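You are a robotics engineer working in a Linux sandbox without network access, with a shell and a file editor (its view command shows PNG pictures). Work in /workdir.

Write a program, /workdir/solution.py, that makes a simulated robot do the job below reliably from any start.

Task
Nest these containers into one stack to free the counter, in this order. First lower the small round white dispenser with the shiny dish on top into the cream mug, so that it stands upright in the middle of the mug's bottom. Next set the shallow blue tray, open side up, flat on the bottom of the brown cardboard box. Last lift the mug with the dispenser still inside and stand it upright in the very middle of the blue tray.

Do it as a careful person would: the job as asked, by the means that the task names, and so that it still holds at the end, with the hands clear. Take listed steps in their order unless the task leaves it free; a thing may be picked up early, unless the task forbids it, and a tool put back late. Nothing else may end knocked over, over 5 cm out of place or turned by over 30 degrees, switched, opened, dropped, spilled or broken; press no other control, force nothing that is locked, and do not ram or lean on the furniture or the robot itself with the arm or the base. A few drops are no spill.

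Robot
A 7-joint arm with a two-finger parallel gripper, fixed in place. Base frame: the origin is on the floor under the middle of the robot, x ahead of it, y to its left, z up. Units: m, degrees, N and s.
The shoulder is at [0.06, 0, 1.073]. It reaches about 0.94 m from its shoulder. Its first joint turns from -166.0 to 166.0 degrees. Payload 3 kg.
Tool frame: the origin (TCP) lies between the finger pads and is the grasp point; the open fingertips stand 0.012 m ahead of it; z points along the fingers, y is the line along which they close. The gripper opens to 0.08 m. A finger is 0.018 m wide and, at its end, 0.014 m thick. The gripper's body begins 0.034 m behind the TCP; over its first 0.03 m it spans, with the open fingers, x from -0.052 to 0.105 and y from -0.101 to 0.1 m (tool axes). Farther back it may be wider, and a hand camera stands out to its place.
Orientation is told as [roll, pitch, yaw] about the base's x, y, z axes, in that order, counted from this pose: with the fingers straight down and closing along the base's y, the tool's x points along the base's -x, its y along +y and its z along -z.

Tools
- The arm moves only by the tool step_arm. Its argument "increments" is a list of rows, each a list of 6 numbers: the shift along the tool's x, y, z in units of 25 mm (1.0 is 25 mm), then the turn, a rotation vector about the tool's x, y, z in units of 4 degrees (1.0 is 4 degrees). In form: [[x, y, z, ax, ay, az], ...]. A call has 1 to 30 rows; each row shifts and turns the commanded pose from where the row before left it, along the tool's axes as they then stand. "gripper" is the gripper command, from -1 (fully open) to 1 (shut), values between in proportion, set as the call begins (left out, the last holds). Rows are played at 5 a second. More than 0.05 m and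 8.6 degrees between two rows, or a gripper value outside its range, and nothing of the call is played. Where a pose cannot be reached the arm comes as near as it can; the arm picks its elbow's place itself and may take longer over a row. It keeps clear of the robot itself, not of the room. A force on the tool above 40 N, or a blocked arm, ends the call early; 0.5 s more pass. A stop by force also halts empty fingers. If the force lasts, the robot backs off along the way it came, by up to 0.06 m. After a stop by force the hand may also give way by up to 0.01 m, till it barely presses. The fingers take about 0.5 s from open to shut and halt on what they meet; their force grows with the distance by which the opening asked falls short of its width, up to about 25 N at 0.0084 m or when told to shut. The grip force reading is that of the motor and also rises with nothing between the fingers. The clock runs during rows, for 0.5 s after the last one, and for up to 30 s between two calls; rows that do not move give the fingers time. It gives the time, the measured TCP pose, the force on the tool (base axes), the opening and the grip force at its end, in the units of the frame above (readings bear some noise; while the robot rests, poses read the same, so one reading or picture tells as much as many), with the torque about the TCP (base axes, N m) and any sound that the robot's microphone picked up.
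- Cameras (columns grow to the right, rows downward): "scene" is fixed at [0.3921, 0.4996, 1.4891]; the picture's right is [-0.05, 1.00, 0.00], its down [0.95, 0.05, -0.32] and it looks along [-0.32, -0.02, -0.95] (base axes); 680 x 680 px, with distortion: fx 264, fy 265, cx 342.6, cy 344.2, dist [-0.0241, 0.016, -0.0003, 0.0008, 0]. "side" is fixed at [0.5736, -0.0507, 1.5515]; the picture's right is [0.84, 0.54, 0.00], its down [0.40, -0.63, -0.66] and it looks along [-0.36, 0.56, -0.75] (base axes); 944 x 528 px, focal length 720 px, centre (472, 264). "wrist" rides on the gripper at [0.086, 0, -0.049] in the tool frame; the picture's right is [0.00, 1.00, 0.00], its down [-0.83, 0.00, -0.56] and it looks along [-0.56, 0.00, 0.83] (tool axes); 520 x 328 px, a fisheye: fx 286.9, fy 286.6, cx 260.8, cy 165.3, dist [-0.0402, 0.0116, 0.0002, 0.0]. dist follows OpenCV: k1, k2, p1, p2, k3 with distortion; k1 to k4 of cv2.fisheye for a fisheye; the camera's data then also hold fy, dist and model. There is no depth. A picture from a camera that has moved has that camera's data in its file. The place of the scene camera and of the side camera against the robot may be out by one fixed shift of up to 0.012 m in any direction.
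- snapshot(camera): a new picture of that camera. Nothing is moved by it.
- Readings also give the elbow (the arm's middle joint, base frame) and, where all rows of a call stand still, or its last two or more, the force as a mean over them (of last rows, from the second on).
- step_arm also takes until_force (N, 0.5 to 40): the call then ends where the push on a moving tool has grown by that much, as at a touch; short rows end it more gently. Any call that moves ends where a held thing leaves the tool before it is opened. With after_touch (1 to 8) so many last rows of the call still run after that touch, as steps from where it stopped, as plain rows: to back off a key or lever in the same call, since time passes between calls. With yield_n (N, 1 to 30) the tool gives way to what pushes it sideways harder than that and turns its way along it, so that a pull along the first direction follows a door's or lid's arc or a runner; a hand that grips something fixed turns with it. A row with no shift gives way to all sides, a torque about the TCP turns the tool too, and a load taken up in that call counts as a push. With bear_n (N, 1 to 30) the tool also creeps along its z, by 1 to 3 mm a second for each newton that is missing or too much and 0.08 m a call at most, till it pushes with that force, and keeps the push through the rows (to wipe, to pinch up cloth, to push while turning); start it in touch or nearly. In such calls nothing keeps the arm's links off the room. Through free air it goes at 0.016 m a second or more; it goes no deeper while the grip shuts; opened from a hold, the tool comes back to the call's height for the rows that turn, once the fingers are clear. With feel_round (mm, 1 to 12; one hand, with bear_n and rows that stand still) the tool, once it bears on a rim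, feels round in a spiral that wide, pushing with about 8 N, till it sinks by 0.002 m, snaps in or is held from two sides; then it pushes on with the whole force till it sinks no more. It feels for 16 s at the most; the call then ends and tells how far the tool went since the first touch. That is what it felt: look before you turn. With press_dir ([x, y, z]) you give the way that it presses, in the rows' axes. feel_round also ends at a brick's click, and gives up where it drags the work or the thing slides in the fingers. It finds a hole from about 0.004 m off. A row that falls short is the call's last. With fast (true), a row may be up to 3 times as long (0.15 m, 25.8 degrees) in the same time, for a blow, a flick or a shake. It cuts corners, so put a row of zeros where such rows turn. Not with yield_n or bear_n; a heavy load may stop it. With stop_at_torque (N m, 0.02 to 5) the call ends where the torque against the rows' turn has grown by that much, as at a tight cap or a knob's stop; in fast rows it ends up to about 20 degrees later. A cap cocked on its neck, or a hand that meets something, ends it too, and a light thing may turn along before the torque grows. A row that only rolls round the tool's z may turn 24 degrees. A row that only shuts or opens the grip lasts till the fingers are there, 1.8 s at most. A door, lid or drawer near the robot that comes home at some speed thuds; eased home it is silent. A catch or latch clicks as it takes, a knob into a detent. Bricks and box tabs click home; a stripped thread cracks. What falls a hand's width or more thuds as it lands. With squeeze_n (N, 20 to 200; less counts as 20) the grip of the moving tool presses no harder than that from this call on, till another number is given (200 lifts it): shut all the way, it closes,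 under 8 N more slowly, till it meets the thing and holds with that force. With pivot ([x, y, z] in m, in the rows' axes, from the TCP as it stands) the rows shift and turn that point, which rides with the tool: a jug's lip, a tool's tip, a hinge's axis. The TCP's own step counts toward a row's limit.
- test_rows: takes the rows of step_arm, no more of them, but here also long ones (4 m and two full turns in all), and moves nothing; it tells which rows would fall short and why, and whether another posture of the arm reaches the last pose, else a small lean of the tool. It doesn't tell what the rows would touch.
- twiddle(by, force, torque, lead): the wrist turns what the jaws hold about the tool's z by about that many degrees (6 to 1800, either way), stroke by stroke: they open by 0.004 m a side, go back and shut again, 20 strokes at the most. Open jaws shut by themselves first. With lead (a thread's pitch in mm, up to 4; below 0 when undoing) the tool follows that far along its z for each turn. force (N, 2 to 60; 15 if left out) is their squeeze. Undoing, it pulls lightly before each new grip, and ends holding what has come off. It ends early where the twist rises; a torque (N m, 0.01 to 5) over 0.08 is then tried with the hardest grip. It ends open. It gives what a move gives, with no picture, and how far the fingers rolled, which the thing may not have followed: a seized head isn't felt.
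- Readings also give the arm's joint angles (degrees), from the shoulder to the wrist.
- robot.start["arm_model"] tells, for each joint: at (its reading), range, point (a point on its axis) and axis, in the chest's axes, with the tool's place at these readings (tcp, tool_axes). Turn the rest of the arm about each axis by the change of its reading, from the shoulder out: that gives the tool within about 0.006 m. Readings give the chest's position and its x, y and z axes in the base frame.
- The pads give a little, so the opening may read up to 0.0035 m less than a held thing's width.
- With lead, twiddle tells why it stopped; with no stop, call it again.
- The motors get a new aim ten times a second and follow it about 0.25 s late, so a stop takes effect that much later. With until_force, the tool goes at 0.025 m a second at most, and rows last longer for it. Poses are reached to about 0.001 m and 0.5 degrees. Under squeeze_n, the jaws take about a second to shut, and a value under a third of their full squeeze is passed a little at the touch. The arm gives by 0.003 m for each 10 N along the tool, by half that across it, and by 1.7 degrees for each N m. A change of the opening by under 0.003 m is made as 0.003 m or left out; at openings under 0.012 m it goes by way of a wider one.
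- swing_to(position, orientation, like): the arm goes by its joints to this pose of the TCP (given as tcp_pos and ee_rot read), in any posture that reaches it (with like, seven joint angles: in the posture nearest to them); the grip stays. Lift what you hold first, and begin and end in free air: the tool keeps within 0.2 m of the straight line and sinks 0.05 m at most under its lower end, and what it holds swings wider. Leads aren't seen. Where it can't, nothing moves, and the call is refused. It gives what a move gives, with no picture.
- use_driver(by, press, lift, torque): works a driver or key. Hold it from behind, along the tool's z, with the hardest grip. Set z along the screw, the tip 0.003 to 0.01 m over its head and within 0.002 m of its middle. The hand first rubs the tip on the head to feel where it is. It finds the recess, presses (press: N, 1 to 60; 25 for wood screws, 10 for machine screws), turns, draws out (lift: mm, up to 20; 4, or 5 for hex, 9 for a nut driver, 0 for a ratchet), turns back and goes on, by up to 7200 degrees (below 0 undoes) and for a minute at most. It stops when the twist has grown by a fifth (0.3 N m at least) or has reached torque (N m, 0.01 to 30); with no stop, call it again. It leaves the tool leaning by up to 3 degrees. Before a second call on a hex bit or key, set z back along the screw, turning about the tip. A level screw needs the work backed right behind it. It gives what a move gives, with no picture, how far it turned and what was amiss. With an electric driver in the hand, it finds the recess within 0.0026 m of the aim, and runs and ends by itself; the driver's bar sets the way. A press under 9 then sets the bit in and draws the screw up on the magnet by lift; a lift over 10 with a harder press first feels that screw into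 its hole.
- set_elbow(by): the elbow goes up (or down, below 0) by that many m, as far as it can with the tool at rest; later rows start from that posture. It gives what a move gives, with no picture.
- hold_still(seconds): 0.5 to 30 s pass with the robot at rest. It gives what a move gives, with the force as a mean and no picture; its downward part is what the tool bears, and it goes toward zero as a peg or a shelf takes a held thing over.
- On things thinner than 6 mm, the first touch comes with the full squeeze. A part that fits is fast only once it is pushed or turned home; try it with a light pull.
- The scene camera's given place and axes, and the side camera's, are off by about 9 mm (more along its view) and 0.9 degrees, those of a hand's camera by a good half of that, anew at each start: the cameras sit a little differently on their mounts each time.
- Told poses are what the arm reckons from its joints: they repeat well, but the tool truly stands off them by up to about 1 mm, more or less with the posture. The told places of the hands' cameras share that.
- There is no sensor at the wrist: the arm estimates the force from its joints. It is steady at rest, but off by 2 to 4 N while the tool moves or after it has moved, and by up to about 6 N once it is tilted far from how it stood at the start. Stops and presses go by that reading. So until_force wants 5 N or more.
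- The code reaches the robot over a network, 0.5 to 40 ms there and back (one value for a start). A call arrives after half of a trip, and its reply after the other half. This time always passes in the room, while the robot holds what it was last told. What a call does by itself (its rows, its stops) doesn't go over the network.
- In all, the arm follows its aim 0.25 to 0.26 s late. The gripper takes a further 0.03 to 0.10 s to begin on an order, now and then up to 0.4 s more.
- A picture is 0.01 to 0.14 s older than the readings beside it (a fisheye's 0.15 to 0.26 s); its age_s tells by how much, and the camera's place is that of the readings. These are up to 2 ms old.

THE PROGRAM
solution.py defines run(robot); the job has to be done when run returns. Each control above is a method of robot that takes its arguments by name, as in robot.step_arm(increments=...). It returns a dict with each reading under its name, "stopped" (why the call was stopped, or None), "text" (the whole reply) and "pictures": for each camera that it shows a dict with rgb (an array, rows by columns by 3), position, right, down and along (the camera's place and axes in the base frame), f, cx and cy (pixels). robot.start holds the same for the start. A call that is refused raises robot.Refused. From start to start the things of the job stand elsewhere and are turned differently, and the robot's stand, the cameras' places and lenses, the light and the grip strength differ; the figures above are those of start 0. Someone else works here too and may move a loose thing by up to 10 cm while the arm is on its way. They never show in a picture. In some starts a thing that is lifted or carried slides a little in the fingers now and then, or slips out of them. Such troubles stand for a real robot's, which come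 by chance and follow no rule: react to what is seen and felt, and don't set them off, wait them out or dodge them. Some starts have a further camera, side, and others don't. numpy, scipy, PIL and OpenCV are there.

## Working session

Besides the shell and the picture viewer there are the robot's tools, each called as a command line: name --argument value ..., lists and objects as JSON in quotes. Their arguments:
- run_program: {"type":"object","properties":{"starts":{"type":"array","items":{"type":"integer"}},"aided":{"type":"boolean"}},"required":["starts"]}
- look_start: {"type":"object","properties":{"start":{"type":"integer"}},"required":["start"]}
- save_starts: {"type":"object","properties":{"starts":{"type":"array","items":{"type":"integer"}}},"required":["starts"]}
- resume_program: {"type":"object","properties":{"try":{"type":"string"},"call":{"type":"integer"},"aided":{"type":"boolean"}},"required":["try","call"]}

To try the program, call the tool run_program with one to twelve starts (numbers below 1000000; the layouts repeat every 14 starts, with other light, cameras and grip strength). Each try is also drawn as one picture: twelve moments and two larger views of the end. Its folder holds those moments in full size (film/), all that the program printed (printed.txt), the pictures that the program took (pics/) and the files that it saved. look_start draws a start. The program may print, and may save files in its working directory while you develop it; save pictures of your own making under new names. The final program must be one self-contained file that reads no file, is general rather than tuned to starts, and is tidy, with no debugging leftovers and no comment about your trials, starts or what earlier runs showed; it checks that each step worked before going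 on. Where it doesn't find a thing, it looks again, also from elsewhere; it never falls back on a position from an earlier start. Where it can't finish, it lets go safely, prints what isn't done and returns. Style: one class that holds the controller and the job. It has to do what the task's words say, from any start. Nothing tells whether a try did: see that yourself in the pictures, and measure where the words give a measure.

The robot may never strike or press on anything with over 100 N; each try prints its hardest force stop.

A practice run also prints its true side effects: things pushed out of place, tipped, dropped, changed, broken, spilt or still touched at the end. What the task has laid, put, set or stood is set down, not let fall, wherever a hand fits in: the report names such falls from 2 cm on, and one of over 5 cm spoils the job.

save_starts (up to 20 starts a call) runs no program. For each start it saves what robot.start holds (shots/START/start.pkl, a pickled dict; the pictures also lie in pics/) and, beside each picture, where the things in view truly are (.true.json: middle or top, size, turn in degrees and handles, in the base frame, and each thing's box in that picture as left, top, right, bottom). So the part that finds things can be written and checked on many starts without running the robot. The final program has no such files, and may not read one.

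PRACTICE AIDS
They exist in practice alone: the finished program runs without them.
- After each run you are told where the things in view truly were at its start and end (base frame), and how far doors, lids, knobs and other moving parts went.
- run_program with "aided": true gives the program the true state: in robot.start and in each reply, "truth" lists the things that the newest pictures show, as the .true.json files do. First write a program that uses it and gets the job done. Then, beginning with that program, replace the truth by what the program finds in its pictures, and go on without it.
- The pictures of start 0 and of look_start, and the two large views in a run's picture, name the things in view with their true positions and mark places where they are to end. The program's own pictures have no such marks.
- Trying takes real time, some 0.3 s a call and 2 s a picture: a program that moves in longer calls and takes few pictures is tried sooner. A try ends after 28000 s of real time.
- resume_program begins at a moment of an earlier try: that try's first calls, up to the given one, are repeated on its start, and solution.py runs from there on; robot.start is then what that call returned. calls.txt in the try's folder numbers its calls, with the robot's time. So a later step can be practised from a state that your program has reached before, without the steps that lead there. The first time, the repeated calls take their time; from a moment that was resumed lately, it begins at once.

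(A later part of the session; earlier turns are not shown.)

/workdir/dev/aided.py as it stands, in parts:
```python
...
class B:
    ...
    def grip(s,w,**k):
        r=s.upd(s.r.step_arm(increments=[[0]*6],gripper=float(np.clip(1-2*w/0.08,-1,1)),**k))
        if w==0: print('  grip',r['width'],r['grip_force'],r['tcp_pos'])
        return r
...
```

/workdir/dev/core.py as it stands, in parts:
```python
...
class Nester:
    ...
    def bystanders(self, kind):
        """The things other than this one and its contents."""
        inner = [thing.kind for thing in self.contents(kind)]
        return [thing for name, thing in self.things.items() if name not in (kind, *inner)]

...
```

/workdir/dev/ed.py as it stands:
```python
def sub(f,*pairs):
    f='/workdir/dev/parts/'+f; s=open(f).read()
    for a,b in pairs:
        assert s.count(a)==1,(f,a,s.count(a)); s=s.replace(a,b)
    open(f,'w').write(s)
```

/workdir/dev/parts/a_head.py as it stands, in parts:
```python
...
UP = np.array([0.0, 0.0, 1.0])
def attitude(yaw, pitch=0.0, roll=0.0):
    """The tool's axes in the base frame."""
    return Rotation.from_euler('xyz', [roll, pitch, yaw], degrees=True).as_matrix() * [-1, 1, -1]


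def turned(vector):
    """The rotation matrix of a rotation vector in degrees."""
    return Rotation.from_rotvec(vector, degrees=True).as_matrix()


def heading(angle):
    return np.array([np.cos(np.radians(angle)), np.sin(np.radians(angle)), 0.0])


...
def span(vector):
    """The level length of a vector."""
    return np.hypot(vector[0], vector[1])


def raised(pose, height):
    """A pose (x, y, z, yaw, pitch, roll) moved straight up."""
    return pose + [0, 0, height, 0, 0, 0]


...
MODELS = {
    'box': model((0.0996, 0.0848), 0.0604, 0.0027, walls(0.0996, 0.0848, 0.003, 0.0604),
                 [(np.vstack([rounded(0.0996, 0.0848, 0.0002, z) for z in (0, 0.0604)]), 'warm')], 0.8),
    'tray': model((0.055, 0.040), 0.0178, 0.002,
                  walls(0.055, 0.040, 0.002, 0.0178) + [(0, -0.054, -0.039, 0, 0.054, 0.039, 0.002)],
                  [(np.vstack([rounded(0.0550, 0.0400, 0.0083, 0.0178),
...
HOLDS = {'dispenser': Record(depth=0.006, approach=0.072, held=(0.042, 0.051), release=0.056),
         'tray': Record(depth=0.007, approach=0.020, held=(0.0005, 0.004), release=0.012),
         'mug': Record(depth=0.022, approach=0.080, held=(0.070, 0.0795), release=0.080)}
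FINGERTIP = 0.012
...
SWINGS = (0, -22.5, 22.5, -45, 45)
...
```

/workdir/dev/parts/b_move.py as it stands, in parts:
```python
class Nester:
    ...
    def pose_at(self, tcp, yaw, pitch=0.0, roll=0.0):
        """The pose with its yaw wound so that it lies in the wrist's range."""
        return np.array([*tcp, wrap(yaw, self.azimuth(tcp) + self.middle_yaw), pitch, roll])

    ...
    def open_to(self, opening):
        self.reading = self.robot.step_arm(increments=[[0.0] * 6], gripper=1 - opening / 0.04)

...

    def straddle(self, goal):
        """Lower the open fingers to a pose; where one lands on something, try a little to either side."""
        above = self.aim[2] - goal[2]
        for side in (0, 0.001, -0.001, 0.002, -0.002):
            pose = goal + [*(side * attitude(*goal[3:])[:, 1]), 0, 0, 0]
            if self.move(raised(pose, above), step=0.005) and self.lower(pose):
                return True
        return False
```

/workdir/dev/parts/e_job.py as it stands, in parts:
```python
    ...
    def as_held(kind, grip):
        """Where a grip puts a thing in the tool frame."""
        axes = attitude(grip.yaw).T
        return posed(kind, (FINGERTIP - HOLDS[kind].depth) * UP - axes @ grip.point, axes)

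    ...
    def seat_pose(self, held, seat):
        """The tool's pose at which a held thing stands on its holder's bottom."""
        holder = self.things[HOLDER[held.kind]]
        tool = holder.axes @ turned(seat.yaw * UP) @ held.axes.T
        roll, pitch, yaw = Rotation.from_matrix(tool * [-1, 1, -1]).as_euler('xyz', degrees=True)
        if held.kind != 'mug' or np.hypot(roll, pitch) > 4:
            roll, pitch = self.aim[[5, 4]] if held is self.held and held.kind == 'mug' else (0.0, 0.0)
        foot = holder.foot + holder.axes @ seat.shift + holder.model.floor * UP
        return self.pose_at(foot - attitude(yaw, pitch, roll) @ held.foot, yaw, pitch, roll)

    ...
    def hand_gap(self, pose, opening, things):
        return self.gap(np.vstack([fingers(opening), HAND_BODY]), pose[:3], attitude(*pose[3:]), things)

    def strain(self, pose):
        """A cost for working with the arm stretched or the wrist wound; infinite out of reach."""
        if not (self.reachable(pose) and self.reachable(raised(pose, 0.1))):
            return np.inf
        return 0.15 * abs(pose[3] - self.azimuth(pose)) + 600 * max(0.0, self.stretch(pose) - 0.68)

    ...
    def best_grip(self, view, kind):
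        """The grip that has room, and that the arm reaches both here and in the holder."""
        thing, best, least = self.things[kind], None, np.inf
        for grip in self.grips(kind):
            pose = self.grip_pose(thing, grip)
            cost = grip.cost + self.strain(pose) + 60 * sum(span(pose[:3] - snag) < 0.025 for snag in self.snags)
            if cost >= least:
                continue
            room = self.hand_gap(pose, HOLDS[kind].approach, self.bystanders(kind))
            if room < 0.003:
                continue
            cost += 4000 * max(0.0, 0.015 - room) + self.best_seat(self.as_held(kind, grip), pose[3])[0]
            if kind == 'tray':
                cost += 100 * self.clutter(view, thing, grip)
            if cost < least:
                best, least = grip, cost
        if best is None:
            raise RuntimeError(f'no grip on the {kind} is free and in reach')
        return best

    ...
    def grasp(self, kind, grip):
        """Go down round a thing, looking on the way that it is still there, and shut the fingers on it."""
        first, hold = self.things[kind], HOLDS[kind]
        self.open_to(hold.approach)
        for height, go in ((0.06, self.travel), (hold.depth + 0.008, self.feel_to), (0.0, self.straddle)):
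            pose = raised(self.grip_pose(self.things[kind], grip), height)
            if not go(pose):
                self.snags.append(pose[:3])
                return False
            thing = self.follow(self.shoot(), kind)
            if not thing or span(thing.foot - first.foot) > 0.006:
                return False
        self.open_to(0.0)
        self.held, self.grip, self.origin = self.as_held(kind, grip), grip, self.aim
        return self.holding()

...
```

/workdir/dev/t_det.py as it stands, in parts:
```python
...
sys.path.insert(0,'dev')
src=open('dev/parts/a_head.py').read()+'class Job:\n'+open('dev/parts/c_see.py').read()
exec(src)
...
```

```bash
cd /workdir && cat dev/parts/c_see.py dev/parts/d_find.py; cat dev/shim.py; cat dev/sumlog.py
```

```text
    # Seeing

    def read_picture(self, picture, cast=None):
        """A white-balanced picture with its camera, and the hand's state beside it."""
        image = cv2.GaussianBlur(picture['rgb'].astype(np.float32) + 1, (0, 0), 0.9)
        bright = image[image[..., 1] >= np.median(image[..., 1])]
        if cast is None:
            cast = np.median(bright / bright[:, 1:2], axis=0)
        image /= cast * np.median(bright[:, 1])
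        axes = Rotation.from_matrix(np.transpose([picture[k] for k in ('right', 'down', 'along')])).as_matrix()
        eye = np.array(picture['position'])
        tcp, tool = self.tool_pose()
        return Record(image=image, cast=cast, chroma=chroma_of(image), fisheye=picture.get('model') == 'fisheye',
                      dist=picture.get('dist', (0, 0)), centre=np.array([picture['cx'], picture['cy']]),
                      focal=np.array([picture['f'], picture.get('fy', picture['f'])]),
                      told_eye=eye, told_axes=axes, eye=eye, axes=axes,
                      tcp=tcp, tool=tool, opening=self.reading['width'])

    def remount(self, view):
        """Correct a wrist view for the way that the camera truly sits on its mount."""
        view.eye = view.told_eye + view.told_axes @ self.mount[:3]
        view.axes = view.told_axes @ turned(self.mount[3:])
        return view

    def shoot(self):
        """A picture from the wrist, once the arm has settled."""
        self.rest()
        view = self.remount(self.read_picture(self.robot.snapshot(camera='wrist')['pictures']['wrist'], self.cast))
        if self.held:
            self.keep(self.in_hand())
        return view

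    def visible(self, view, points, owner):
        """Which points lie in the picture, hidden neither by the fingers nor by a thing."""
        hidden = screened(fingers(view.opening), (view.eye - view.tcp) @ view.tool,
                          (points - view.tcp) @ view.tool, 0.002)
        for thing in {**self.things, owner.kind: owner}.values():
            hidden |= screened(thing.model.blocks, (view.eye - thing.foot) @ thing.axes,
                               (points - thing.foot) @ thing.axes, -0.002 if thing is owner else 0.001)
        return framed(view, project(view, points)) & ~hidden

    def trace(self, view, thing, reach):
        """The edges near the visible part of a thing's outline, or None if too little of it shows."""
        parts, whole = [], 0
        for body, edge in thing.model.outlines:
            points, directions = silhouette(view, body @ thing.axes.T + thing.foot)
            shown = self.visible(view, points, thing)
            whole += len(points)
            if shown.any():
                parts.append(vars(find_edges(view, points[shown], directions[shown], edge, reach)))
        if sum(len(part['points']) for part in parts) < 15:
            return None
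        edges = Record(**{key: np.concatenate([part[key] for part in parts]) for key in parts[0]})
        edges.share = len(edges.points) / whole
        return edges

    def fit(self, view, guess, spread):
        """The pose near a guess that fits a picture best.

        Its share tells how much of the outline shows, its match how much of that lies on edges,
        and its tint how much of it has the thing's colour inside.
        """
        thing = posed(guess.kind, guess.foot, guess.axes)
        spread = spread * [1, 1, 1, 1, 1, guess.kind not in ROUND]
        reach = int(np.clip(1.5 * spread[0] * view.focal[0] / np.linalg.norm(view.eye - thing.foot), 8, 30))
        edges = self.trace(view, thing, reach)
        if edges is None:
            return thing
        top = thing.model.height * UP
        lever = leverage(edges, thing.foot + thing.axes @ top)
        change, rng = np.zeros(6), np.random.default_rng(0)
        for scale, blur in ((1.0, reach / 6), (0.3, max(1.0, reach / 12))):
            trials = change + np.vstack([np.zeros(6), rng.uniform(-scale, scale, (1000, 6))]) * spread
            change = trials[agreement(edges, trials @ lever.T, blur).argmax()]
        stiffness = 10 / (spread + 1e-9) ** 2
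        for blur in (3, 2, 1.5, 1.2, 1.2, 1.2):
            thing.axes = turned(change[3:]) @ guess.axes
            thing.foot = guess.foot + change[:3] + (guess.axes - thing.axes) @ top
            edges = self.trace(view, thing, 7)
            if edges is None:
                return thing
            offsets, sure = matched(edges, blur)
            lever = leverage(edges, thing.foot + thing.axes @ top)
            change = change + np.linalg.solve(lever.T @ (sure[:, None] * lever) + np.diag(stiffness),
                                              lever.T @ (sure * offsets) - stiffness * change)
        thing.match, thing.share, thing.score = (sure > 0.5).mean(), edges.share, sure.mean()
        inside = sample(view.chroma, (edges.pixels - 3 * edges.outward)[None])[0]
        thing.tint, thing.chroma = coloured(thing.kind, inside).mean(), np.median(inside, axis=0)
        return thing

    def guesses(self, view, kind):
        """Likely poses of an upright thing: by its round top edge, or by its coloured footprint."""
        shape, height = MODELS[kind], view.eye[2] - self.counter
        cell = max(0.0015, height / 200)
        ticks = np.arange(-1.6 * height, 1.6 * height, cell)
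        grid = np.dstack([*np.meshgrid(view.eye[0] + ticks, view.eye[1] + ticks),
                          np.full((len(ticks),) * 2, self.counter)])
        top = project(view, grid + shape.height * UP)
        size = int(np.hypot(*shape.half) / cell) + 8
        x, y = np.meshgrid(*[np.arange(-size, size + 1) * cell] * 2)
        mask = coloured(kind, view.chroma)
        if kind in ROUND:
            flat = cv2.GaussianBlur(sample(view.image, top), (0, 0), 0.8) @ np.transpose(EDGE_CHANNELS['any'])
            dy, dx = np.gradient(flat, axis=(0, 1))
            field = ((dx + 1j * dy) ** 2).sum(2) / ((dx ** 2 + dy ** 2).sum(2) + 0.015 ** 2) * framed(view, top)
            rim, inner = (np.exp(-0.5 * ((np.hypot(x, y) - shape.half[0] + gap) / cell) ** 2) for gap in (0, 0.004))
            kernel = rim / rim.sum() * np.exp(2j * np.arctan2(y, x))
            roundness = cv2.filter2D(field.real, -1, kernel.real) + cv2.filter2D(field.imag, -1, kernel.imag)
            scores = [roundness * (0.3 + cv2.filter2D(sample(mask, top), -1, inner / inner.sum()))]
        else:
            footprint = (np.minimum(sample(mask, top), sample(mask, project(view, grid))) - 0.3) * framed(view, top)
            scores = []
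            for yaw in range(0, 180, 10):
                outside = (abs(np.dstack([x, y]) @ turned(yaw * UP)[:2, :2]) - shape.half).max(2)
                inside, border = outside < 0, (outside > 0) & (outside < 0.015)
                scores.append(cv2.filter2D(footprint, -1, inside / inside.sum() - border / border.sum()))
        scores = np.dstack(scores)
        best = scores.max(2) * (np.linalg.norm((grid - self.shoulder)[..., :2], axis=2) < 1.05)
        found = []
        while len(found) < 4 and best.max() > 0.2:
            peak = np.unravel_index(best.argmax(), best.shape)
            found.append(posed(kind, grid[peak], turned(10 * scores[peak].argmax() * UP)))
            best[np.linalg.norm(grid - grid[peak], axis=2) < 0.02] = 0
        return found

    def find_handle(self, view, mug):
        """Turn the mug's frame to its handle, roughly by colour and finely by outline. False if that is unclear."""
        strap = posed('mug', mug.foot, mug.axes)
        strap.model = Record(blocks=np.array(ring(0, 0.043, 0, 0.097)), outlines=[(STRAP, 'any')])
        yaws = np.arange(0, 360, 5)
        points = HANDLE @ turned(-yaws[:, None] * UP) @ mug.axes.T + mug.foot
        shown = self.visible(view, points.reshape(-1, 3), strap).reshape(len(yaws), -1)
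        unlike = np.linalg.norm(sample(view.chroma, project(view, points)) - mug.chroma, axis=2)
        score = (np.exp(-(unlike / 0.08) ** 2) * shown).sum(1) / (shown.sum(1) + 1)
        score = sum(np.roll(score, k) for k in (-1, 0, 1)) / 3 - (np.roll(score, 4) + np.roll(score, -4)) / 2
        best = score.argmax()
        strap.axes = mug.axes @ turned(yaws[best] * UP)
        edges = self.trace(view, strap, 10)
        if edges is None or score[best] < max(0.25, 1.7 * np.roll(score, -best)[6:-5].max()):
            return False
        turns = np.linspace(-7, 7, 57)
        best = agreement(edges, turns[:, None] * leverage(edges, mug.foot)[:, 5], 1.0).argmax()
        mug.axes = strap.axes @ turned(turns[best] * UP)
        return True

    @staticmethod
    def trace_pads(view):
        """The edges near the outlines of the two finger pads."""
        starts, ends = np.moveaxis(PAD_EDGES + [0, view.opening / 2, 0], 1, 0)
        points = np.linspace(starts, ends, 6).reshape(-1, 3)
        directions = np.tile(ends - starts, (6, 1))
        return find_edges(view, view.tcp + np.vstack([points, points * [1, -1, 1]]) @ view.tool.T,
                          np.vstack([directions, directions * [-1, 1, -1]]) @ view.tool.T, 'dark', 7)

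    def calibrate_roughly(self, views):
        """Find the wrist camera's shift on its mount from where the finger pads show."""
        shifts = np.array(list(product(np.linspace(-3.4, 3.4, 31), repeat=3))) * MOUNT_SPREAD[:3]
        contrast = 0
        for view in views:
            pads = self.trace_pads(view)
            pixels = project(view, pads.points - (shifts @ view.axes.T)[:, None])
            outer, inner = (sample(view.image[..., 1], pixels + side * pads.outward) for side in (2.5, -2.5))
            contrast = contrast + ((outer - inner) / (outer + inner)).clip(-0.3, 0.3).sum(1)
        self.mount[:3] = shifts[contrast.argmax()]

    def calibrate(self, sightings):
        """Find the camera's mount and the counter's height that make all views of things and pads agree."""
        views = list({id(view): view for view, _ in sightings}.values())
        self.cast = np.median([view.cast for view in views], axis=0)
        spread = np.array([*MOUNT_SPREAD, 0.003, *[0.05, 0.05, 50] * len(MODELS)])
        for blur, apart in ((3, 0.02), (2, 0.008), (1.5, 0.005), (1.5, 0.004)):
            normal, right = np.diag(10 / spread ** 2), np.zeros(len(spread))
            right[:7] = -np.diag(normal)[:7] * [*self.mount, self.counter - NOMINAL_COUNTER]
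            fits = [(view, self.fit(self.remount(view), self.seated(thing), STANDING)) for view, thing in sightings]
            sightings = [(view, thing) for view, thing in fits if thing.match > thing.model.enough]
            latest = {thing.kind: thing for _, thing in sightings}
            for view, thing in sightings + [(view, None) for view in views]:
                if thing and span(thing.foot - latest[thing.kind].foot) > apart:
                    continue
                edges = self.trace(view, thing, 7) if thing else self.trace_pads(view)
                offsets, sure = matched(edges, blur)
                lever = np.zeros((len(offsets), len(spread)))
                lever[:, :6] = -leverage(edges, view.eye) @ np.kron(np.eye(2), view.axes)
                if thing:
                    own, last = leverage(edges, thing.foot), latest[thing.kind]
                    column = 7 + 3 * list(MODELS).index(thing.kind)
                    lever[:, [column, column + 1, 6, column + 2]] = own[:, [0, 1, 2, 5]]
                    turn = wrap(2 * (bearing(thing.axes[:, 0]) - bearing(last.axes[:, 0]))) / 2
                    offsets = offsets + own @ [*(thing.foot - last.foot), 0, 0, turn * (thing.kind not in ROUND)]
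                normal += lever.T @ (sure[:, None] * lever)
                right += lever.T @ (sure * offsets)
            change = np.linalg.solve(normal, right)
            self.mount, self.counter = self.mount + change[:6], self.counter + change[6]

    # Knowing where things are

    def contents(self, kind):
        """The things known to stand in a container, and in those."""
        return [inner for name, thing in self.things.items()
                if HOLDER.get(name) == kind and kind in self.things and within(thing, self.things[kind])
                and not (self.held and self.held.kind == name)
                for inner in (thing, *self.contents(name))]

    def bystanders(self, kind):
        """The things other than this one and its contents."""
        inner = [thing.kind for thing in self.contents(kind)]
        return [thing for name, thing in self.things.items() if name not in (kind, *inner)]

    def keep(self, thing):
        """Note a thing's new pose; its contents go along."""
        for inner in self.contents(thing.kind):
            inner.foot = inner.foot + thing.foot - self.things[thing.kind].foot
        self.things[thing.kind] = thing
        return thing

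    def seated(self, thing):
        """The thing set upright on what is under it: the counter or a container's bottom."""
        floors = [other.foot[2] + other.model.floor for other in self.things.values()
                  if other.model.half[1] > thing.model.half[1] and within(thing, other)]
        return posed(thing.kind, [*thing.foot[:2], max([self.counter, *floors])],
                     turned(bearing(thing.axes[:, 0]) * UP))

    def in_hand(self):
        """The held thing in the base frame."""
        tcp, tool = self.tool_pose()
        return posed(self.held.kind, tcp + tool @ self.held.foot, tool @ self.held.axes)

    def follow(self, view, kind):
        """Refit a thing near where it was last seen. None if it does not show there."""
        thing = self.fit(view, self.seated(self.things[kind]), STANDING)
        if thing.match < 0.8 and kind in ('mug', 'tray'):
            leaning = self.fit(view, self.things[kind], HANGING)
            if leaning.match > max(0.9, thing.match + 0.15) and tilt_of(leaning) > 4:
                thing = leaning
        return self.keep(thing) if thing.match > thing.model.enough and thing.tint > 0.5 else None

    def search(self, view, kind):
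        """Find a thing anywhere in a picture, or return None."""
        starts = [self.seated(guess) for guess in self.guesses(view, kind)]
        for spread in (ROUGHLY, ASKEW):
            fits = [self.fit(view, start, spread) for start in starts]
            fits = [thing for thing in fits if thing.match > thing.model.enough + 0.1 and thing.tint > 0.7
                    and thing.share > (0.45 if spread is ROUGHLY else 0.65)]
            if fits:
                return max(fits, key=lambda thing: thing.match * thing.tint)
        return None

    def spot(self, view, kind):
        """Find a thing in a picture, where it was last seen or elsewhere, and note its pose."""
        near = self.follow(view, kind) if kind in self.things else None
        if near and near.match > near.model.enough + 0.13:
            return near
        far = self.search(view, kind)
        return self.keep(far) if far and not (near and far.match < near.match + 0.05) else near

    def look_at(self, point, turn=0, distance=0.25):
        """Take a picture of a point from above, turned about it; with a full hand, from beside it."""
        yaw = self.azimuth(point) + turn
        for pitch in (0,) if self.held else (20, 10, 0):
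            tool = attitude(yaw, pitch)
            tcp = point - tool @ (self.camera_at + distance * self.camera_along)
            if self.held:
                tcp += 0.1 * tool[:, 1] * (1 if turn < 0 else -1)
            pose = self.pose_at(tcp, yaw, pitch)
            pose[2] = max(pose[2], self.clear_height(pose))
            if self.stretch(pose) < 0.69:
                break
        self.travel(self.drawn_in(pose, 0.69))
        return self.shoot()

    def sweep(self, azimuth):
        """Pictures of the counter from high up, ever farther to both sides of a direction."""
        for turn, radius in ((0, 0.55), (20, 0.6), (-20, 0.5), (0, 0.4), (45, 0.55), (-45, 0.55)):
            point = self.shoulder * [1, 1, 0] + radius * heading(azimuth + turn) + self.counter * UP
            yield self.look_at(point, distance=0.45)

    def find(self, kind):
        """Look closely at a thing, from other sides and over the whole counter if need be."""
        for _ in range(2):
            for turn, distance in ((0, 0.25), (45, 0.35), (0, 0.25), (-45, 0.35), (45, 0.25)):
                view = self.look_at(self.seated(self.things[kind]).foot + 0.03 * UP, turn, distance)
                for other in self.bystanders(kind):
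                    if within(self.things[kind], other) and not (self.held and self.held.kind == other.kind):
                        self.follow(view, other.kind)
                thing = self.spot(view, kind)
                if thing and thing.share > 0.2 and (kind != 'mug' or self.find_handle(view, thing) or self.held
                                                    or within(thing, self.things['tray'])):
                    return view
            sweep = self.sweep(self.azimuth(self.things['box'].foot))
            thing = next(filter(None, (self.search(view, kind) for view in sweep)), None)
            if thing is None:
                break
            self.keep(thing)
        raise RuntimeError(f'the {kind} is not to be seen standing upright')

    def survey(self):
        """Find all four things, and calibrate the wrist camera on them."""
        views = {name: self.read_picture(picture) for name, picture in self.robot.start['pictures'].items()}
        boxes = [self.fit(view, guess, ROUGHLY) for view in views.values() for guess in self.guesses(view, 'box')[:2]]
        box = max(boxes, key=lambda thing: thing.match * thing.tint * thing.share, default=None)
        sightings = []
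        self.open_to(0.08)
        self.move(raised(self.aim, max(0.0, self.counter + 0.36 - self.aim[2])))
        for count, view in enumerate(self.sweep(self.azimuth(box.foot if box else self.aim))):
            if count == 0:
                self.calibrate_roughly([views['wrist'], view])
            found = [self.search(self.remount(view), kind) for kind in MODELS]
            sightings += [(view, self.keep(thing)) for thing in found if thing]
            if len(self.things) == len(MODELS):
                break
        else:
            raise RuntimeError('not found: ' + ', '.join(kind for kind in MODELS if kind not in self.things))
        for kind, turn in (('box', 50), ('box', -40), ('mug', -40)):
            view = self.look_at(self.things[kind].foot + 0.03 * UP, turn, 0.3)
            found = [self.fit(view, thing, ROUGHLY) for thing in self.things.values()]
            sightings += [(view, self.keep(thing)) for thing in found
                          if thing.match > thing.model.enough + 0.1 and thing.share > 0.4]
        self.calibrate(sightings)
        for thing in list(self.things.values()):
            self.keep(self.seated(thing))



# ---- dev shim
import pickle as _pk, functools as _ft, time as _tm
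_f=open('log.txt','w'); np.set_printoptions(precision=4,suppress=True,linewidth=200)
def _log(*a): _f.write(' '.join(map(str,a))+'\n'); _f.flush()
def _t(t): return 'None' if t is None else '%s %s yaw %.1f tilt %.1f m%.2f s%.2f c%.2f'%(t.kind[:4],np.round(t.foot*1000,1),bearing(t.axes[:,0]),tilt_of(t),t.match,t.share,t.tint)
def _wrap(name,after):
    f=getattr(Nester,name)
    def g(s,*a,**k):
        r=f(s,*a,**k); after(s,r,*a,**k); return r
    setattr(Nester,name,g)
_n=[0]
def _shot(s,v):
    _n[0]+=1; d={k:x for k,x in vars(v).items() if k not in('image','chroma')}; d['rgb']=_last[0]['rgb']; d['mount']=s.mount; d['counter']=s.counter
    d['things']={k:(t.foot,t.axes) for k,t in s.things.items()}; d['held']=s.held and s.held.kind; d['pic']={k:x for k,x in _last[0].items() if k!='rgb'}
    _pk.dump(d,open('v%02d.pkl'%_n[0],'wb')); _log('#%d t%.0f'%(_n[0],s.reading['time']),np.round(s.measured_pose(s.aim[3])*[1000,1000,1000,1,1,1],1),'w',s.reading['width'])
_last=[None]
_wrap('read_picture',lambda s,r,p,c=None:_last.__setitem__(0,p))
_wrap('shoot',_shot)
_wrap('follow',lambda s,r,v,k:_log('   follow',_t(r) if r else 'FAIL '+_t(s.fit(v,s.seated(s.things[k]),STANDING))))
_wrap('search',lambda s,r,v,k:_log('   search',k,_t(r)))
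_wrap('find_handle',lambda s,r,v,m:_log('   handle',r,round(bearing(m.axes[:,0]),1)))
_wrap('check_hold',lambda s,r,v:_log('   hold',r,_t(s.things[s.held.kind]),np.round(s.held.foot*1000,1),'bite %.1f'%(1000*s.bite())))
_wrap('calibrate',lambda s,r,x:_log('CAL',s.mount,s.counter,len(x)))
_wrap('calibrate_roughly',lambda s,r,x:_log('cal',s.mount))
_wrap('best_grip',lambda s,r,v,k:_log('GRIP',k,r.point,r.yaw,r.lean,s.grip_pose(s.things[k],r)))
_wrap('move',lambda s,r,g,*a,**k:None if r else _log('   MOVE FAILED',g,s.aim,s.reading['stopped'],s.reading['contact_force'],s.reading['joint angles']))
_wrap('lower',lambda s,r,z:_log('   lowered' if s.held else '   straddled',r,z[:3],s.reading['tcp_pos'],s.reading['contact_force'],'foot',s.held and s.in_hand().foot))
_wrap('grasp',lambda s,r,k,g:_log('PICK',k,r))
_wrap('lift',lambda s,r,**k:_log('LIFT',r))
_wrap('tray_came_up',lambda s,r,v,z:_log('CAME',r) if r else None)
_wrap('drive',lambda s,r,g,*a,**k:_log('      d',s.reading['tcp_pos'],s.reading['contact_force']) if not a and not k and abs(s.aim[2]-s.counter)<0.135 else None)
_wrap('set_down',lambda s,r:_log('SET',r))
_wrap('fault',lambda s,r,v,k:_log('FAULT',k,r,'off',np.round((s.things[k].foot-s.things[HOLDER[k]].foot)*1000,1),_t(s.fit(v,s.things[k],HANGING))))
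class _Spy:
    def __init__(s,r): s.r=r; s.start=r.start; s.Refused=r.Refused
    def __getattr__(s,n):
        f=getattr(s.r,n)
        def g(**k):
            o=f(**k)
            t={x['name'][:3]:x for x in o.get('truth') or []}
            if 'mug' in t and 'alc' in t:
                m,d=t['mug'],t['alc']; off=np.array(d['centre'])-m['centre']+0.019*heading(m['yaw'])
                if span(off)<0.02:
                    line='TRUE off %s dz %.0f mugz %.3f tilt %s'%(np.round(off@turned(m['yaw']*UP)*1000)[:2],off[2]*1000,m['foot_top_z'][0],m['tilt'])
                    if line!=_last[-1]: _log(line,n,k.get('gripper',''),'tcp',o.get('tcp_pos'),o.get('contact_force')); _last[1:]=[line]
            return o
        return g
_last.append(None)
_run=run
def run(robot): _run(_Spy(robot))
import sys,re,glob
for d in sorted(glob.glob('runs/%s_start*'%sys.argv[1]),key=lambda x:int(x.split('start')[1])):
    out=[]; n=''
    for l in open(d+'/log.txt'):
        l=l.rstrip()
        if l.startswith('#'): n=l.split()[0]
        elif l.startswith('GRIP'): out.append('|'+l[5].upper()); last=None
        elif 'hold True' in l:
            b=float(l.split('bite ')[1])
            if last is None or abs(b-last)>2: out.append('b%.0f'%b)
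            last=b
        elif 'MOVE FAILED' in l: out.append(n+('SLIP' if 'left the tool' in l else 'STOP' if 'stopped' in l else 'SHORT'))
        elif 'follow FAIL' in l: out.append(n+'ff'+l.split()[2][0])
        elif 'handle False' in l: out.append(n+'nohandle')
        elif 'search' in l and l.endswith('None') and n!='#1': out.append(n+'no'+l.split()[1][0])
        elif l.startswith(('PICK','SET','LIFT')) and l.endswith('False'): out.append(l.split()[0].lower()+'!')
        elif l.startswith('FAULT') and 'is not in the '+dict(d='mug',t='box',m='tray')[l[6]] not in l: out.append(('ok' if ' None ' in l else 'FAULT')+re.sub(r'\s+',' ',re.search(r'off (\[.*?\])',l).group(1)))
        elif l.startswith('CAME'): out.append('CAME')
        elif 'straddled False' in l: out.append('catch')
        elif 'lowered' in l: out.append('z%.0f'%(1000*float(re.search(r'foot \[.*? ([\d.]+) *\]',l).group(1))-750))
    print(d.split('start')[1],' '.join(out))
```

```bash
cd /workdir && ls runs/018_start33; awk '/nest mug|nest\(mug|best_grip.*mug/{f=1} f' runs/018_start33/log.txt | cut -c1-200 | head -150
```

```text
calls.txt
film
film.png
log.txt
pics
printed.txt
solution.py
v01.pkl
v02.pkl
v03.pkl
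v04.pkl
v05.pkl
v06.pkl
v07.pkl
v08.pkl
v09.pkl
v10.pkl
v11.pkl
v12.pkl
v13.pkl
v14.pkl
v15.pkl
v16.pkl
v17.pkl
v18.pkl
v19.pkl
v20.pkl
v21.pkl
v22.pkl
v23.pkl
v24.pkl
v25.pkl
v26.pkl
v27.pkl
v28.pkl
v29.pkl
v30.pkl
v31.pkl
v32.pkl
v33.pkl
v34.pkl
v35.pkl
v36.pkl
v37.pkl
v38.pkl
v39.pkl
v40.pkl
v41.pkl
v42.pkl
v43.pkl
v44.pkl
```

```bash
cd /workdir && awk '/GRIP mug/{f=1} f' runs/018_start33/log.txt | cut -c1-170 | grep -v '^      d' | head -90
```

```text
GRIP mug [0.    0.    0.095] 225 0 [  0.3876   0.2168   0.8357 -45.5      0.       0.    ]
#26 t149 [387.1 217.1 895.5 -45.7  -0.2   0. ] w 0.0799
   follow mug [387.5 216.1 750.7] yaw 89.5 tilt 0.0 m0.99 s0.91 c0.94
#27 t152 [387.2 216.1 865.1 -45.7  -0.2   0. ] w 0.0799
   follow mug [387.4 216.3 750.7] yaw 89.5 tilt 0.0 m0.98 s0.90 c0.89
   straddled False [0.3874 0.2163 0.8357] [0.388, 0.2166, 0.8569] [-3.6, 1.1, 4.3] foot None
   straddled False [0.3881 0.217  0.8357] [0.3882, 0.2172, 0.857] [-2.2, -4.1, 5.9] foot None
   straddled False [0.3867 0.2156 0.8357] [0.3874, 0.2157, 0.8571] [-4.9, 0.2, 3.8] foot None
   straddled False [0.3888 0.2177 0.8357] [0.3889, 0.2177, 0.8571] [-1.5, -2.0, 5.6] foot None
   straddled False [0.386  0.2149 0.8357] [0.3867, 0.2153, 0.857] [-2.3, -1.6, 4.8] foot None
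PICK mug False
#28 t185 [517.6 490.4 945.8  47.    9.8   0. ] w 0.0799
   follow box [533.7 510.5 750.7] yaw 0.0 tilt 0.0 m1.00 s1.00 c0.99
   follow tray [534.9 510.7 753.4] yaw 1.1 tilt 0.0 m1.00 s1.00 c1.00
#29 t189 [389.3 217.7 945.7  33.2  19.8  -0.2] w 0.0799
   follow mug [387.8 216.6 750.7] yaw 89.5 tilt 0.0 m1.00 s1.00 c1.00
   handle True 89.2
FAULT mug the mug is not in the tray off [-147.1 -294.2   -2.7] mug [388.2 216.3 749.8] yaw 89.2 tilt 0.3 m1.00 s1.00 c1.00
GRIP mug [0.    0.    0.095] 225 0 [  0.3878   0.2166   0.8357 -45.75     0.       0.    ]
#30 t195 [387.4 216.2 894.7 -45.8   0.1  -0.1] w 0.0799
   follow mug [387.7 216.  750.7] yaw 89.2 tilt 0.0 m0.99 s0.92 c0.95
#31 t198 [387.5 215.6 864.7 -45.8   0.1  -0.1] w 0.0799
   follow mug [387.7 216.1 750.7] yaw 89.2 tilt 0.0 m0.97 s0.90 c0.89
   straddled False [0.3877 0.2161 0.8357] [0.3884, 0.2164, 0.857] [-1.9, 0.4, 5.6] foot None
   straddled False [0.3885 0.2168 0.8357] [0.3883, 0.2166, 0.8571] [-1.2, -2.4, 6.2] foot None
   straddled False [0.387  0.2154 0.8357] [0.3873, 0.2157, 0.8569] [-2.0, -1.0, 4.6] foot None
   straddled False [0.3892 0.2174 0.8357] [0.3896, 0.2178, 0.8572] [-3.8, 0.4, 6.1] foot None
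   straddled False [0.3863 0.2147 0.8357] [0.3869, 0.2151, 0.8572] [-3.7, -0.6, 5.3] foot None
PICK mug False
#32 t232 [517.1 490.6 946.4  46.9  10.1   0.1] w 0.0799
   follow box [533.8 510.4 750.7] yaw 0.0 tilt 0.0 m1.00 s1.00 c0.99
   follow tray [534.9 510.7 753.4] yaw 1.0 tilt 0.0 m1.00 s1.00 c1.00
#33 t236 [389.7 217.  945.1  33.2  19.9  -0.3] w 0.0799
   follow mug [387.8 216.8 750.7] yaw 89.2 tilt 0.0 m1.00 s1.00 c1.00
   handle True 89.2
FAULT mug the mug is not in the tray off [-147.1 -293.9   -2.7] mug [388.  216.6 750.1] yaw 89.2 tilt 0.2 m1.00 s1.00 c1.00
GRIP mug [0.    0.    0.095] 225 0 [  0.3878   0.2168   0.8357 -45.75     0.       0.    ]
#34 t242 [387.1 216.7 894.5 -45.9  -0.3   0.2] w 0.0799
   follow mug [387.9 216.1 750.7] yaw 89.2 tilt 0.0 m1.00 s0.91 c0.95
#35 t245 [387.4 215.7 864.6 -45.9  -0.3   0.2] w 0.0799
   follow mug [387.8 216.2 750.7] yaw 89.2 tilt 0.0 m0.99 s0.90 c0.89
   straddled True [0.3878 0.2162 0.8357] [0.3879, 0.2158, 0.8355] [-0.8, 0.5, 1.9] foot None
#36 t258 [387.9 215.8 835.5 -45.9  -0.3   0.2] w 0.0799
   follow mug [387.8 215.7 750.7] yaw 89.2 tilt 0.0 m0.94 s0.56 c0.75
PICK mug True
#37 t262 [387.6 215.7 860.3 -45.9  -0.3   0.1] w 0.0792
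   hold True mug [387.6 215.2 775.3] yaw 89.1 tilt 0.2 m0.94 s0.56 c0.71 [ 0.1 -0.5 85. ] bite 22.0
LIFT True
#38 t270 [534.9 509.5 912.7  45.7  -0.4   0. ] w 0.0792
   hold True mug [535.8 510.2 828.2] yaw -179.3 tilt 0.4 m0.88 s0.56 c0.81 [-0.5 -0.2 84.5] bite 22.5
   follow tray [535.  510.9 753.4] yaw 1.0 tilt 0.0 m1.00 s0.51 c1.00
#39 t274 [534.1 510.1 862.5  46.2   0.1   0.1] w 0.0792
   hold True mug [534.5 510.4 776.9] yaw -178.8 tilt 0.5 m0.91 s0.52 c0.68 [-0.7 -0.2 85.6] bite 21.4
   follow tray [534.9 510.9 753.4] yaw 1.3 tilt 0.0 m1.00 s0.46 c1.00
#40 t276 [534.1 510.5 865.2  49.5  -0.5   0.2] w 0.0792
   hold True mug [534.4 511.5 779.8] yaw -175.5 tilt 0.2 m0.91 s0.54 c0.71 [-0.2  0.1 85.4] bite 21.6
   follow tray [534.8 511.2 753.4] yaw 1.1 tilt 0.0 m1.00 s0.46 c1.00
   lowered False [0.5353 0.5101 0.8372] [0.5355, 0.5104, 0.8406] [-3.0, -2.1, 3.1] foot [0.5354 0.511  0.7552]
SET True
#41 t294 [517.2 490.9 948.2  46.7  10.   -0.3] w 0.0799
   follow box [533.8 510.5 750.7] yaw 0.0 tilt 0.0 m1.00 s1.00 c0.98
   follow tray [535.  510.8 753.4] yaw 0.9 tilt 0.0 m1.00 s0.37 c0.97
   follow mug [535.3 511.2 755.4] yaw -175.0 tilt 0.0 m0.99 s0.89 c0.82
   handle True -174.5
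FAULT mug None off [0.3 0.4 2. ] mug [535.1 510.7 756.2] yaw -174.5 tilt 0.2 m1.00 s0.88 c0.82
#42 t296 [514.8 490.7 954.4  46.7  10.   -0.3] w 0.0799
   follow box [533.9 510.4 750.7] yaw 0.0 tilt 0.0 m1.00 s1.00 c0.98
   follow tray [535.  510.6 753.4] yaw 0.6 tilt 0.0 m1.00 s0.38 c0.94
   follow mug [535.2 511.  755.4] yaw -174.5 tilt 0.0 m0.99 s0.89 c0.83
   follow disp [536.7 509.  761.9] yaw -15.3 tilt 0.0 m0.77 s0.49 c1.00
FAULT dispenser None off [ 1.5 -2.   6.5] disp [536.8 508.7 763.2] yaw -15.3 tilt 0.6 m0.77 s0.50 c1.00
#43 t298 [516.9 490.5 946.2  46.7  10.   -0.3] w 0.0799
   follow box [533.8 510.6 750.7] yaw 0.0 tilt 0.0 m1.00 s1.00 c0.99
   follow tray [534.9 510.9 753.4] yaw 0.8 tilt 0.0 m1.00 s0.37 c0.94
FAULT tray None off [1.2 0.3 2.7] tray [534.9 510.9 753.7] yaw 0.8 tilt 0.2 m1.00 s0.38 c0.94
#44 t300 [516.  491.7 948.2  46.7  10.   -0.3] w 0.0799
   follow box [533.9 510.4 750.7] yaw 0.0 tilt 0.0 m0.99 s1.00 c0.98
   follow tray [535.1 510.6 753.4] yaw 0.7 tilt 0.0 m1.00 s0.39 c0.92
   follow mug [535.2 511.  755.4] yaw -174.5 tilt 0.0 m0.99 s0.89 c0.82
   handle True -174.5
FAULT mug None off [0.1 0.4 2. ] mug [535.2 510.6 755.8] yaw -174.5 tilt 0.2 m1.00 s0.89 c0.83
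```

```bash
cd /workdir && awk '/GRIP mug/{f=1} f' runs/018_start33/log.txt | cut -c1-170 | head -50; echo; awk '/GRIP mug/{f=1} f' runs/018_start34/log.txt | cut -c1-170 | head -70
```

```text
GRIP mug [0.    0.    0.095] 225 0 [  0.3876   0.2168   0.8357 -45.5      0.       0.    ]
#26 t149 [387.1 217.1 895.5 -45.7  -0.2   0. ] w 0.0799
   follow mug [387.5 216.1 750.7] yaw 89.5 tilt 0.0 m0.99 s0.91 c0.94
#27 t152 [387.2 216.1 865.1 -45.7  -0.2   0. ] w 0.0799
   follow mug [387.4 216.3 750.7] yaw 89.5 tilt 0.0 m0.98 s0.90 c0.89
      d [0.387, 0.2158, 0.8631] [-1.3, 1.3, -0.5]
      d [0.3866, 0.2168, 0.861] [-0.2, 0.6, 0.0]
      d [0.3881, 0.2164, 0.859] [-0.5, 0.1, -0.1]
      d [0.387, 0.2159, 0.8573] [-2.6, 0.3, 0.7]
      d [0.3883, 0.2167, 0.857] [-2.8, 1.7, 5.1]
      d [0.388, 0.2166, 0.8569] [-3.6, 1.1, 4.3]
   straddled False [0.3874 0.2163 0.8357] [0.388, 0.2166, 0.8569] [-3.6, 1.1, 4.3] foot None
      d [0.3878, 0.2168, 0.8633] [-0.3, -0.5, -0.4]
      d [0.3878, 0.2172, 0.8609] [-1.0, 0.9, 0.8]
      d [0.3878, 0.2171, 0.8588] [0.8, 1.9, 0.6]
      d [0.3881, 0.2172, 0.8573] [-1.8, -3.2, 1.1]
      d [0.3882, 0.2171, 0.8571] [-2.2, -4.1, 5.7]
      d [0.3882, 0.2172, 0.857] [-2.2, -4.1, 5.9]
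   straddled False [0.3881 0.217  0.8357] [0.3882, 0.2172, 0.857] [-2.2, -4.1, 5.9] foot None
      d [0.3864, 0.2158, 0.8633] [-1.0, -0.9, 0.2]
      d [0.3868, 0.2156, 0.8613] [-0.8, 0.9, 0.9]
      d [0.3863, 0.2156, 0.8592] [-1.8, -0.3, 0.0]
      d [0.3863, 0.2155, 0.8573] [-3.0, -0.8, 0.3]
      d [0.3873, 0.2161, 0.8572] [-2.8, -0.1, 3.4]
      d [0.3877, 0.216, 0.8569] [-3.4, -0.3, 8.5]
      d [0.3874, 0.2157, 0.8571] [-4.9, 0.2, 3.8]
   straddled False [0.3867 0.2156 0.8357] [0.3874, 0.2157, 0.8571] [-4.9, 0.2, 3.8] foot None
      d [0.3886, 0.2173, 0.8634] [-0.4, -0.5, 0.3]
      d [0.3885, 0.2173, 0.8611] [-1.6, 0.8, 0.4]
      d [0.3887, 0.2181, 0.859] [-0.5, 0.0, -0.9]
      d [0.3889, 0.2176, 0.8573] [0.2, -0.8, 0.7]
      d [0.3889, 0.2177, 0.8571] [-1.5, -2.0, 5.7]
      d [0.3889, 0.2177, 0.8571] [-1.5, -2.0, 5.6]
   straddled False [0.3888 0.2177 0.8357] [0.3889, 0.2177, 0.8571] [-1.5, -2.0, 5.6] foot None
      d [0.3859, 0.2146, 0.8634] [-0.6, 0.2, -1.0]
      d [0.3859, 0.2148, 0.8611] [-0.4, 0.4, -0.1]
      d [0.3856, 0.2146, 0.8591] [-2.7, 1.3, -0.5]
      d [0.3859, 0.2149, 0.8573] [-1.4, 0.3, 0.0]
      d [0.3867, 0.2153, 0.857] [-2.1, -1.6, 4.9]
      d [0.3867, 0.2153, 0.857] [-2.3, -1.6, 4.8]
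   straddled False [0.386  0.2149 0.8357] [0.3867, 0.2153, 0.857] [-2.3, -1.6, 4.8] foot None
PICK mug False
#28 t185 [517.6 490.4 945.8  47.    9.8   0. ] w 0.0799
   follow box [533.7 510.5 750.7] yaw 0.0 tilt 0.0 m1.00 s1.00 c0.99
   follow tray [534.9 510.7 753.4] yaw 1.1 tilt 0.0 m1.00 s1.00 c1.00
#29 t189 [389.3 217.7 945.7  33.2  19.8  -0.2] w 0.0799
   follow mug [387.8 216.6 750.7] yaw 89.5 tilt 0.0 m1.00 s1.00 c1.00
   handle True 89.2
FAULT mug the mug is not in the tray off [-147.1 -294.2   -2.7] mug [388.2 216.3 749.8] yaw 89.2 tilt 0.3 m1.00 s1.00 c1.00
GRIP mug [0.    0.    0.095] 225 0 [  0.3878   0.2166   0.8357 -45.75     0.       0.    ]

GRIP mug [0.    0.    0.095] 225 0 [ 0.3392  0.3178  0.8347 45.5     0.      0.    ]
#23 t135 [339.5 316.5 895.4  45.5   0.    0.3] w 0.0797
   follow mug [339.8 318.2 749.7] yaw -179.5 tilt 0.0 m0.88 s0.91 c1.00
#24 t138 [339.7 317.6 865.7  45.5   0.    0.3] w 0.0797
   follow mug [339.6 318.1 749.7] yaw -179.5 tilt 0.0 m0.95 s0.90 c0.92
      d [0.3398, 0.3176, 0.8635] [2.6, -1.9, -0.8]
      d [0.3396, 0.3175, 0.8614] [3.0, -1.3, -0.7]
      d [0.3393, 0.3179, 0.8599] [2.5, -1.6, -1.0]
      d [0.3394, 0.318, 0.8578] [2.6, -2.0, -1.0]
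      d [0.3393, 0.3178, 0.8561] [1.3, -1.9, -0.9]
      d [0.3403, 0.3188, 0.8534] [0.8, -2.8, -0.7]
      d [0.3396, 0.3177, 0.8514] [1.1, -2.6, -0.2]
      d [0.3398, 0.3178, 0.8493] [1.3, -2.4, 0.0]
      d [0.3392, 0.3181, 0.8479] [2.9, -4.2, 1.4]
      d [0.3393, 0.3181, 0.8461] [3.7, -3.2, 0.8]
      d [0.3394, 0.318, 0.844] [3.1, -1.8, -0.3]
      d [0.3398, 0.3184, 0.8414] [2.6, -0.9, -1.0]
      d [0.3397, 0.3186, 0.8392] [3.0, -0.6, -0.3]
      d [0.3398, 0.3185, 0.8377] [3.4, 0.0, 0.2]
      d [0.3391, 0.3177, 0.8357] [2.9, -0.2, 0.3]
      d [0.3396, 0.3184, 0.8343] [3.4, 0.4, 0.7]
      d [0.3395, 0.3183, 0.8342] [3.1, 0.2, 0.9]
   straddled True [0.3396 0.3181 0.8347] [0.3395, 0.3183, 0.8342] [3.1, 0.2, 0.9] foot None
#25 t152 [339.5 318.3 834.2  45.5   0.    0.3] w 0.0797
   follow mug [339.9 318.2 749.7] yaw -179.5 tilt 0.0 m0.94 s0.55 c0.81
PICK mug True
#26 t156 [339.3 318.5 859.4  45.5   0.    0. ] w 0.0791
   hold True mug [339.2 318.2 775.7] yaw -179.5 tilt 0.3 m0.90 s0.54 c0.81 [ 0.3 -0.2 83.7] bite 23.3
LIFT True
#27 t163 [571.9 498.6 912.3  45.1   0.2   0.4] w 0.0791
   hold True mug [571.4 498.4 828.3] yaw -179.9 tilt 0.2 m0.91 s0.54 c0.81 [ 0.2 -0.4 84. ] bite 23.0
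   follow tray [571.1 499.4 752.4] yaw -0.2 tilt 0.0 m1.00 s0.50 c1.00
#28 t168 [570.9 500.1 862.2  44.5   0.1   0. ] w 0.0791
   hold True mug [570.8 499.9 778.4] yaw 179.5 tilt 0.3 m0.92 s0.55 c0.72 [ 0.1 -0.1 83.8] bite 23.2
   follow tray [570.9 499.7 752.4] yaw 0.1 tilt 0.0 m1.00 s0.46 c1.00
#29 t170 [571.8 499.8 861.9  48.5   0.1   0.4] w 0.0791
   hold True mug [571.5 499.8 778.1] yaw -176.5 tilt 0.2 m0.91 s0.55 c0.72 [ 0.  -0.3 83.8] bite 23.2
   follow tray [571.4 500.  752.4] yaw -0.2 tilt 0.0 m1.00 s0.46 c1.00
      d [0.5718, 0.5, 0.8601] [2.5, 0.5, -4.6]
      d [0.5717, 0.4999, 0.8578] [2.6, 0.3, -4.7]
      d [0.572, 0.4998, 0.856] [3.0, 0.8, -4.8]
      d [0.5717, 0.4998, 0.8544] [3.2, 0.2, -4.6]
      d [0.5717, 0.499, 0.8522] [3.5, 0.1, -4.8]
      d [0.5715, 0.4998, 0.8497] [3.6, -0.2, -4.7]
      d [0.5717, 0.4998, 0.8483] [3.8, 0.7, -4.6]
      d [0.5719, 0.4999, 0.8463] [3.2, 1.0, -5.2]
      d [0.5713, 0.5005, 0.8443] [2.5, -0.4, -4.8]
      d [0.5715, 0.499, 0.8415] [2.7, -0.1, -4.9]
      d [0.5722, 0.5, 0.8405] [3.6, -0.4, -4.1]
      d [0.5717, 0.5005, 0.8389] [2.9, -0.7, -1.8]
      d [0.5716, 0.5001, 0.8389] [2.2, 2.1, 1.4]
      d [0.5717, 0.5001, 0.8389] [2.6, 1.1, 0.0]
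   lowered False [0.5718 0.4998 0.8344] [0.5717, 0.5001, 0.8389] [2.6, 1.1, 0.0] foot [0.5716 0.5    0.7551]
SET True
#30 t188 [552.  480.4 948.   44.3   9.8  -0.1] w 0.0799
   follow box [570.9 499.4 749.7] yaw -0.1 tilt 0.0 m1.00 s1.00 c0.99
   follow tray [571.4 499.8 752.4] yaw -0.6 tilt 0.0 m1.00 s0.37 c0.91
   follow mug [571.6 500.2 754.4] yaw -176.5 tilt 0.0 m0.99 s0.89 c0.91
   handle True -176.8
FAULT mug None off [0.3 0.4 2. ] mug [571.3 499.4 755.6] yaw -176.8 tilt 0.3 m1.00 s0.88 c0.92
#31 t190 [551.7 481.7 954.2  44.3   9.8  -0.1] w 0.0799
   follow box [570.8 499.2 749.7] yaw -0.0 tilt 0.0 m1.00 s1.00 c0.99
   follow tray [571.4 499.4 752.4] yaw -0.7 tilt 0.0 m1.00 s0.38 c0.92
   follow mug [571.6 500.  754.4] yaw -176.8 tilt 0.0 m0.99 s0.89 c0.92
   follow disp [570.7 501.  760.9] yaw -14.1 tilt 0.0 m0.79 s0.50 c1.00
FAULT dispenser None off [-0.8  1.   6.5] disp [570.4 501.5 762.7] yaw -14.1 tilt 1.0 m0.81 s0.51 c1.00
#32 t192 [551.5 479.9 945.9  44.3   9.8  -0.1] w 0.0799
   follow box [570.7 499.2 749.7] yaw -0.0 tilt 0.0 m1.00 s1.00 c0.99
   follow tray [571.  499.7 752.4] yaw -0.8 tilt 0.0 m1.00 s0.36 c0.94
FAULT tray None off [0.4 0.5 2.7] tray [571.  499.7 753. ] yaw -0.9 tilt 0.3 m1.00 s0.40 c0.87
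```

```bash
cd /workdir && cp -r dev/parts dev/parts_018 && python3 - <<'E'
import sys
sys.path.insert(0,'dev')
from ed import sub
sub('a_head.py',
('''def turned(vector):''','''def angles_of(tool):
    """The yaw, pitch and roll of the tool's axes."""
    return Rotation.from_matrix(tool * [-1, 1, -1]).as_euler('xyz', degrees=True)[::-1]


def turned(vector):'''))
s=open('dev/parts/b_move.py').read()
i=s.index('    def straddle(')
open('dev/parts/b_move.py','w').write(s[:i].rstrip()+'\n\n')
s=open('dev/parts/e_job.py').read()
i=s.index('    @staticmethod\n    def grips('); j=s.index('    @staticmethod\n    def as_held(')
s=s[:i]+'''    @staticmethod
    def grips(kind):
        """Ways to hold a thing: a point on its top, the tool's yaw to it, its lean, an entry and a cost.

        The mug all but fills the open hand, so the fingers come down at an entry beside it and slide in from there.
        """
        shape, none = MODELS[kind], np.zeros(3)
        if kind == 'dispenser':
            ways = [(none, yaw, 0, none, 0) for yaw in range(0, 360, 15)]
        elif kind == 'mug':
            ways = [(none, end + swing, 0, -0.03 * heading(swing), 0) for end in (0, 180) for swing in SWINGS]
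        else:
            ways = [((shape.half[k % 2] - 0.001) * heading(90 * k)
                     + shift * (shape.half[1 - k % 2] - 0.02) * heading(90 * k + 90),
                     90 * k + flip, lean * flip / 90, none, 3 * lean + 25 * abs(shift) + 15 * (1 - k % 2))
                    for k, shift, flip, lean in product(range(4), (0, -0.5, 0.5, -1, 1), (90, -90), (0, 6, 12, 18, 24))]
        return [Record(point=point + shape.height * UP, yaw=yaw, lean=lean, entry=entry, cost=cost)
                for point, yaw, lean, entry, cost in ways]

    def grip_pose(self, thing, grip, offset=0.0):
        """The tool's pose for a grip, shifted by an offset in the thing's frame."""
        tool = thing.axes @ attitude(grip.yaw, 0, grip.lean)
        tcp = thing.foot + thing.axes @ (grip.point + offset) + (HOLDS[thing.kind].depth - FINGERTIP) * tool[:, 2]
        return self.pose_at(tcp, *angles_of(tool))

'''+s[j:]
open('dev/parts/e_job.py','w').write(s)
sub('e_job.py',
('''        tool = holder.axes @ turned(seat.yaw * UP) @ held.axes.T
        roll, pitch, yaw = Rotation.from_matrix(tool * [-1, 1, -1]).as_euler('xyz', degrees=True)
        if held.kind != 'mug' or np.hypot(roll, pitch) > 4:
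            roll, pitch = self.aim[[5, 4]] if held is self.held and held.kind == 'mug' else (0.0, 0.0)
''','''        yaw, pitch, roll = angles_of(holder.axes @ turned(seat.yaw * UP) @ held.axes.T)
        if held.kind != 'mug' or np.hypot(pitch, roll) > 4:
            pitch = roll = 0.0
'''),
('''            pose = self.grip_pose(thing, grip)
            cost = grip.cost + self.strain(pose) + 60 * sum(span(pose[:3] - snag) < 0.025 for snag in self.snags)
            if cost >= least:
                continue
            room = self.hand_gap(pose, HOLDS[kind].approach, self.bystanders(kind))
''','''            pose, entry = self.grip_pose(thing, grip), self.grip_pose(thing, grip, grip.entry)
            cost = (grip.cost + max(self.strain(pose), self.strain(entry))
                    + 60 * sum(span(entry[:3] - snag) < 0.025 for snag in self.snags))
            if cost >= least:
                continue
            room = min(self.hand_gap(at, HOLDS[kind].approach, self.bystanders(kind)) for at in (pose, entry))
'''),
('''        self.open_to(hold.approach)
        for height, go in ((0.06, self.travel), (hold.depth + 0.008, self.feel_to), (0.0, self.straddle)):
            pose = raised(self.grip_pose(self.things[kind], grip), height)
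            if not go(pose):
                self.snags.append(pose[:3])
                return False
''','''        steps = [(self.travel, grip.entry + 0.06 * UP), (self.feel_to, grip.entry + (hold.depth + 0.008) * UP),
                 (self.lower, grip.entry)] + [(self.feel_to, 0.0)] * int(grip.entry.any())
        self.open_to(hold.approach)
        for go, offset in steps:
            if not go(self.grip_pose(self.things[kind], grip, offset)):
                self.snags.append(self.grip_pose(first, grip, grip.entry)[:3])
                return False
'''))
E
sh dev/build.sh && awk 'length>120' dev/core.py; python3 -c "import ast;ast.parse(open('solution.py').read())"; tail -3 dev/parts/b_move.py | cat -A | cut -c1-80; cat dev/build.sh
```

```text
1105 solution.py
        self.drive(raised(self.aim, max(0.0, self.height() - self.aim[2] - 0.001
        return self.height() < goal[2] + 0.002$
$
#!/bin/sh
cd /workdir; cat dev/parts/*.py > dev/core.py
if [ "$1" = final ]; then cp dev/core.py solution.py; else cat dev/core.py dev/shim.py > solution.py; fi
python3 -m py_compile solution.py && rm -rf __pycache__ && wc -l solution.py
```

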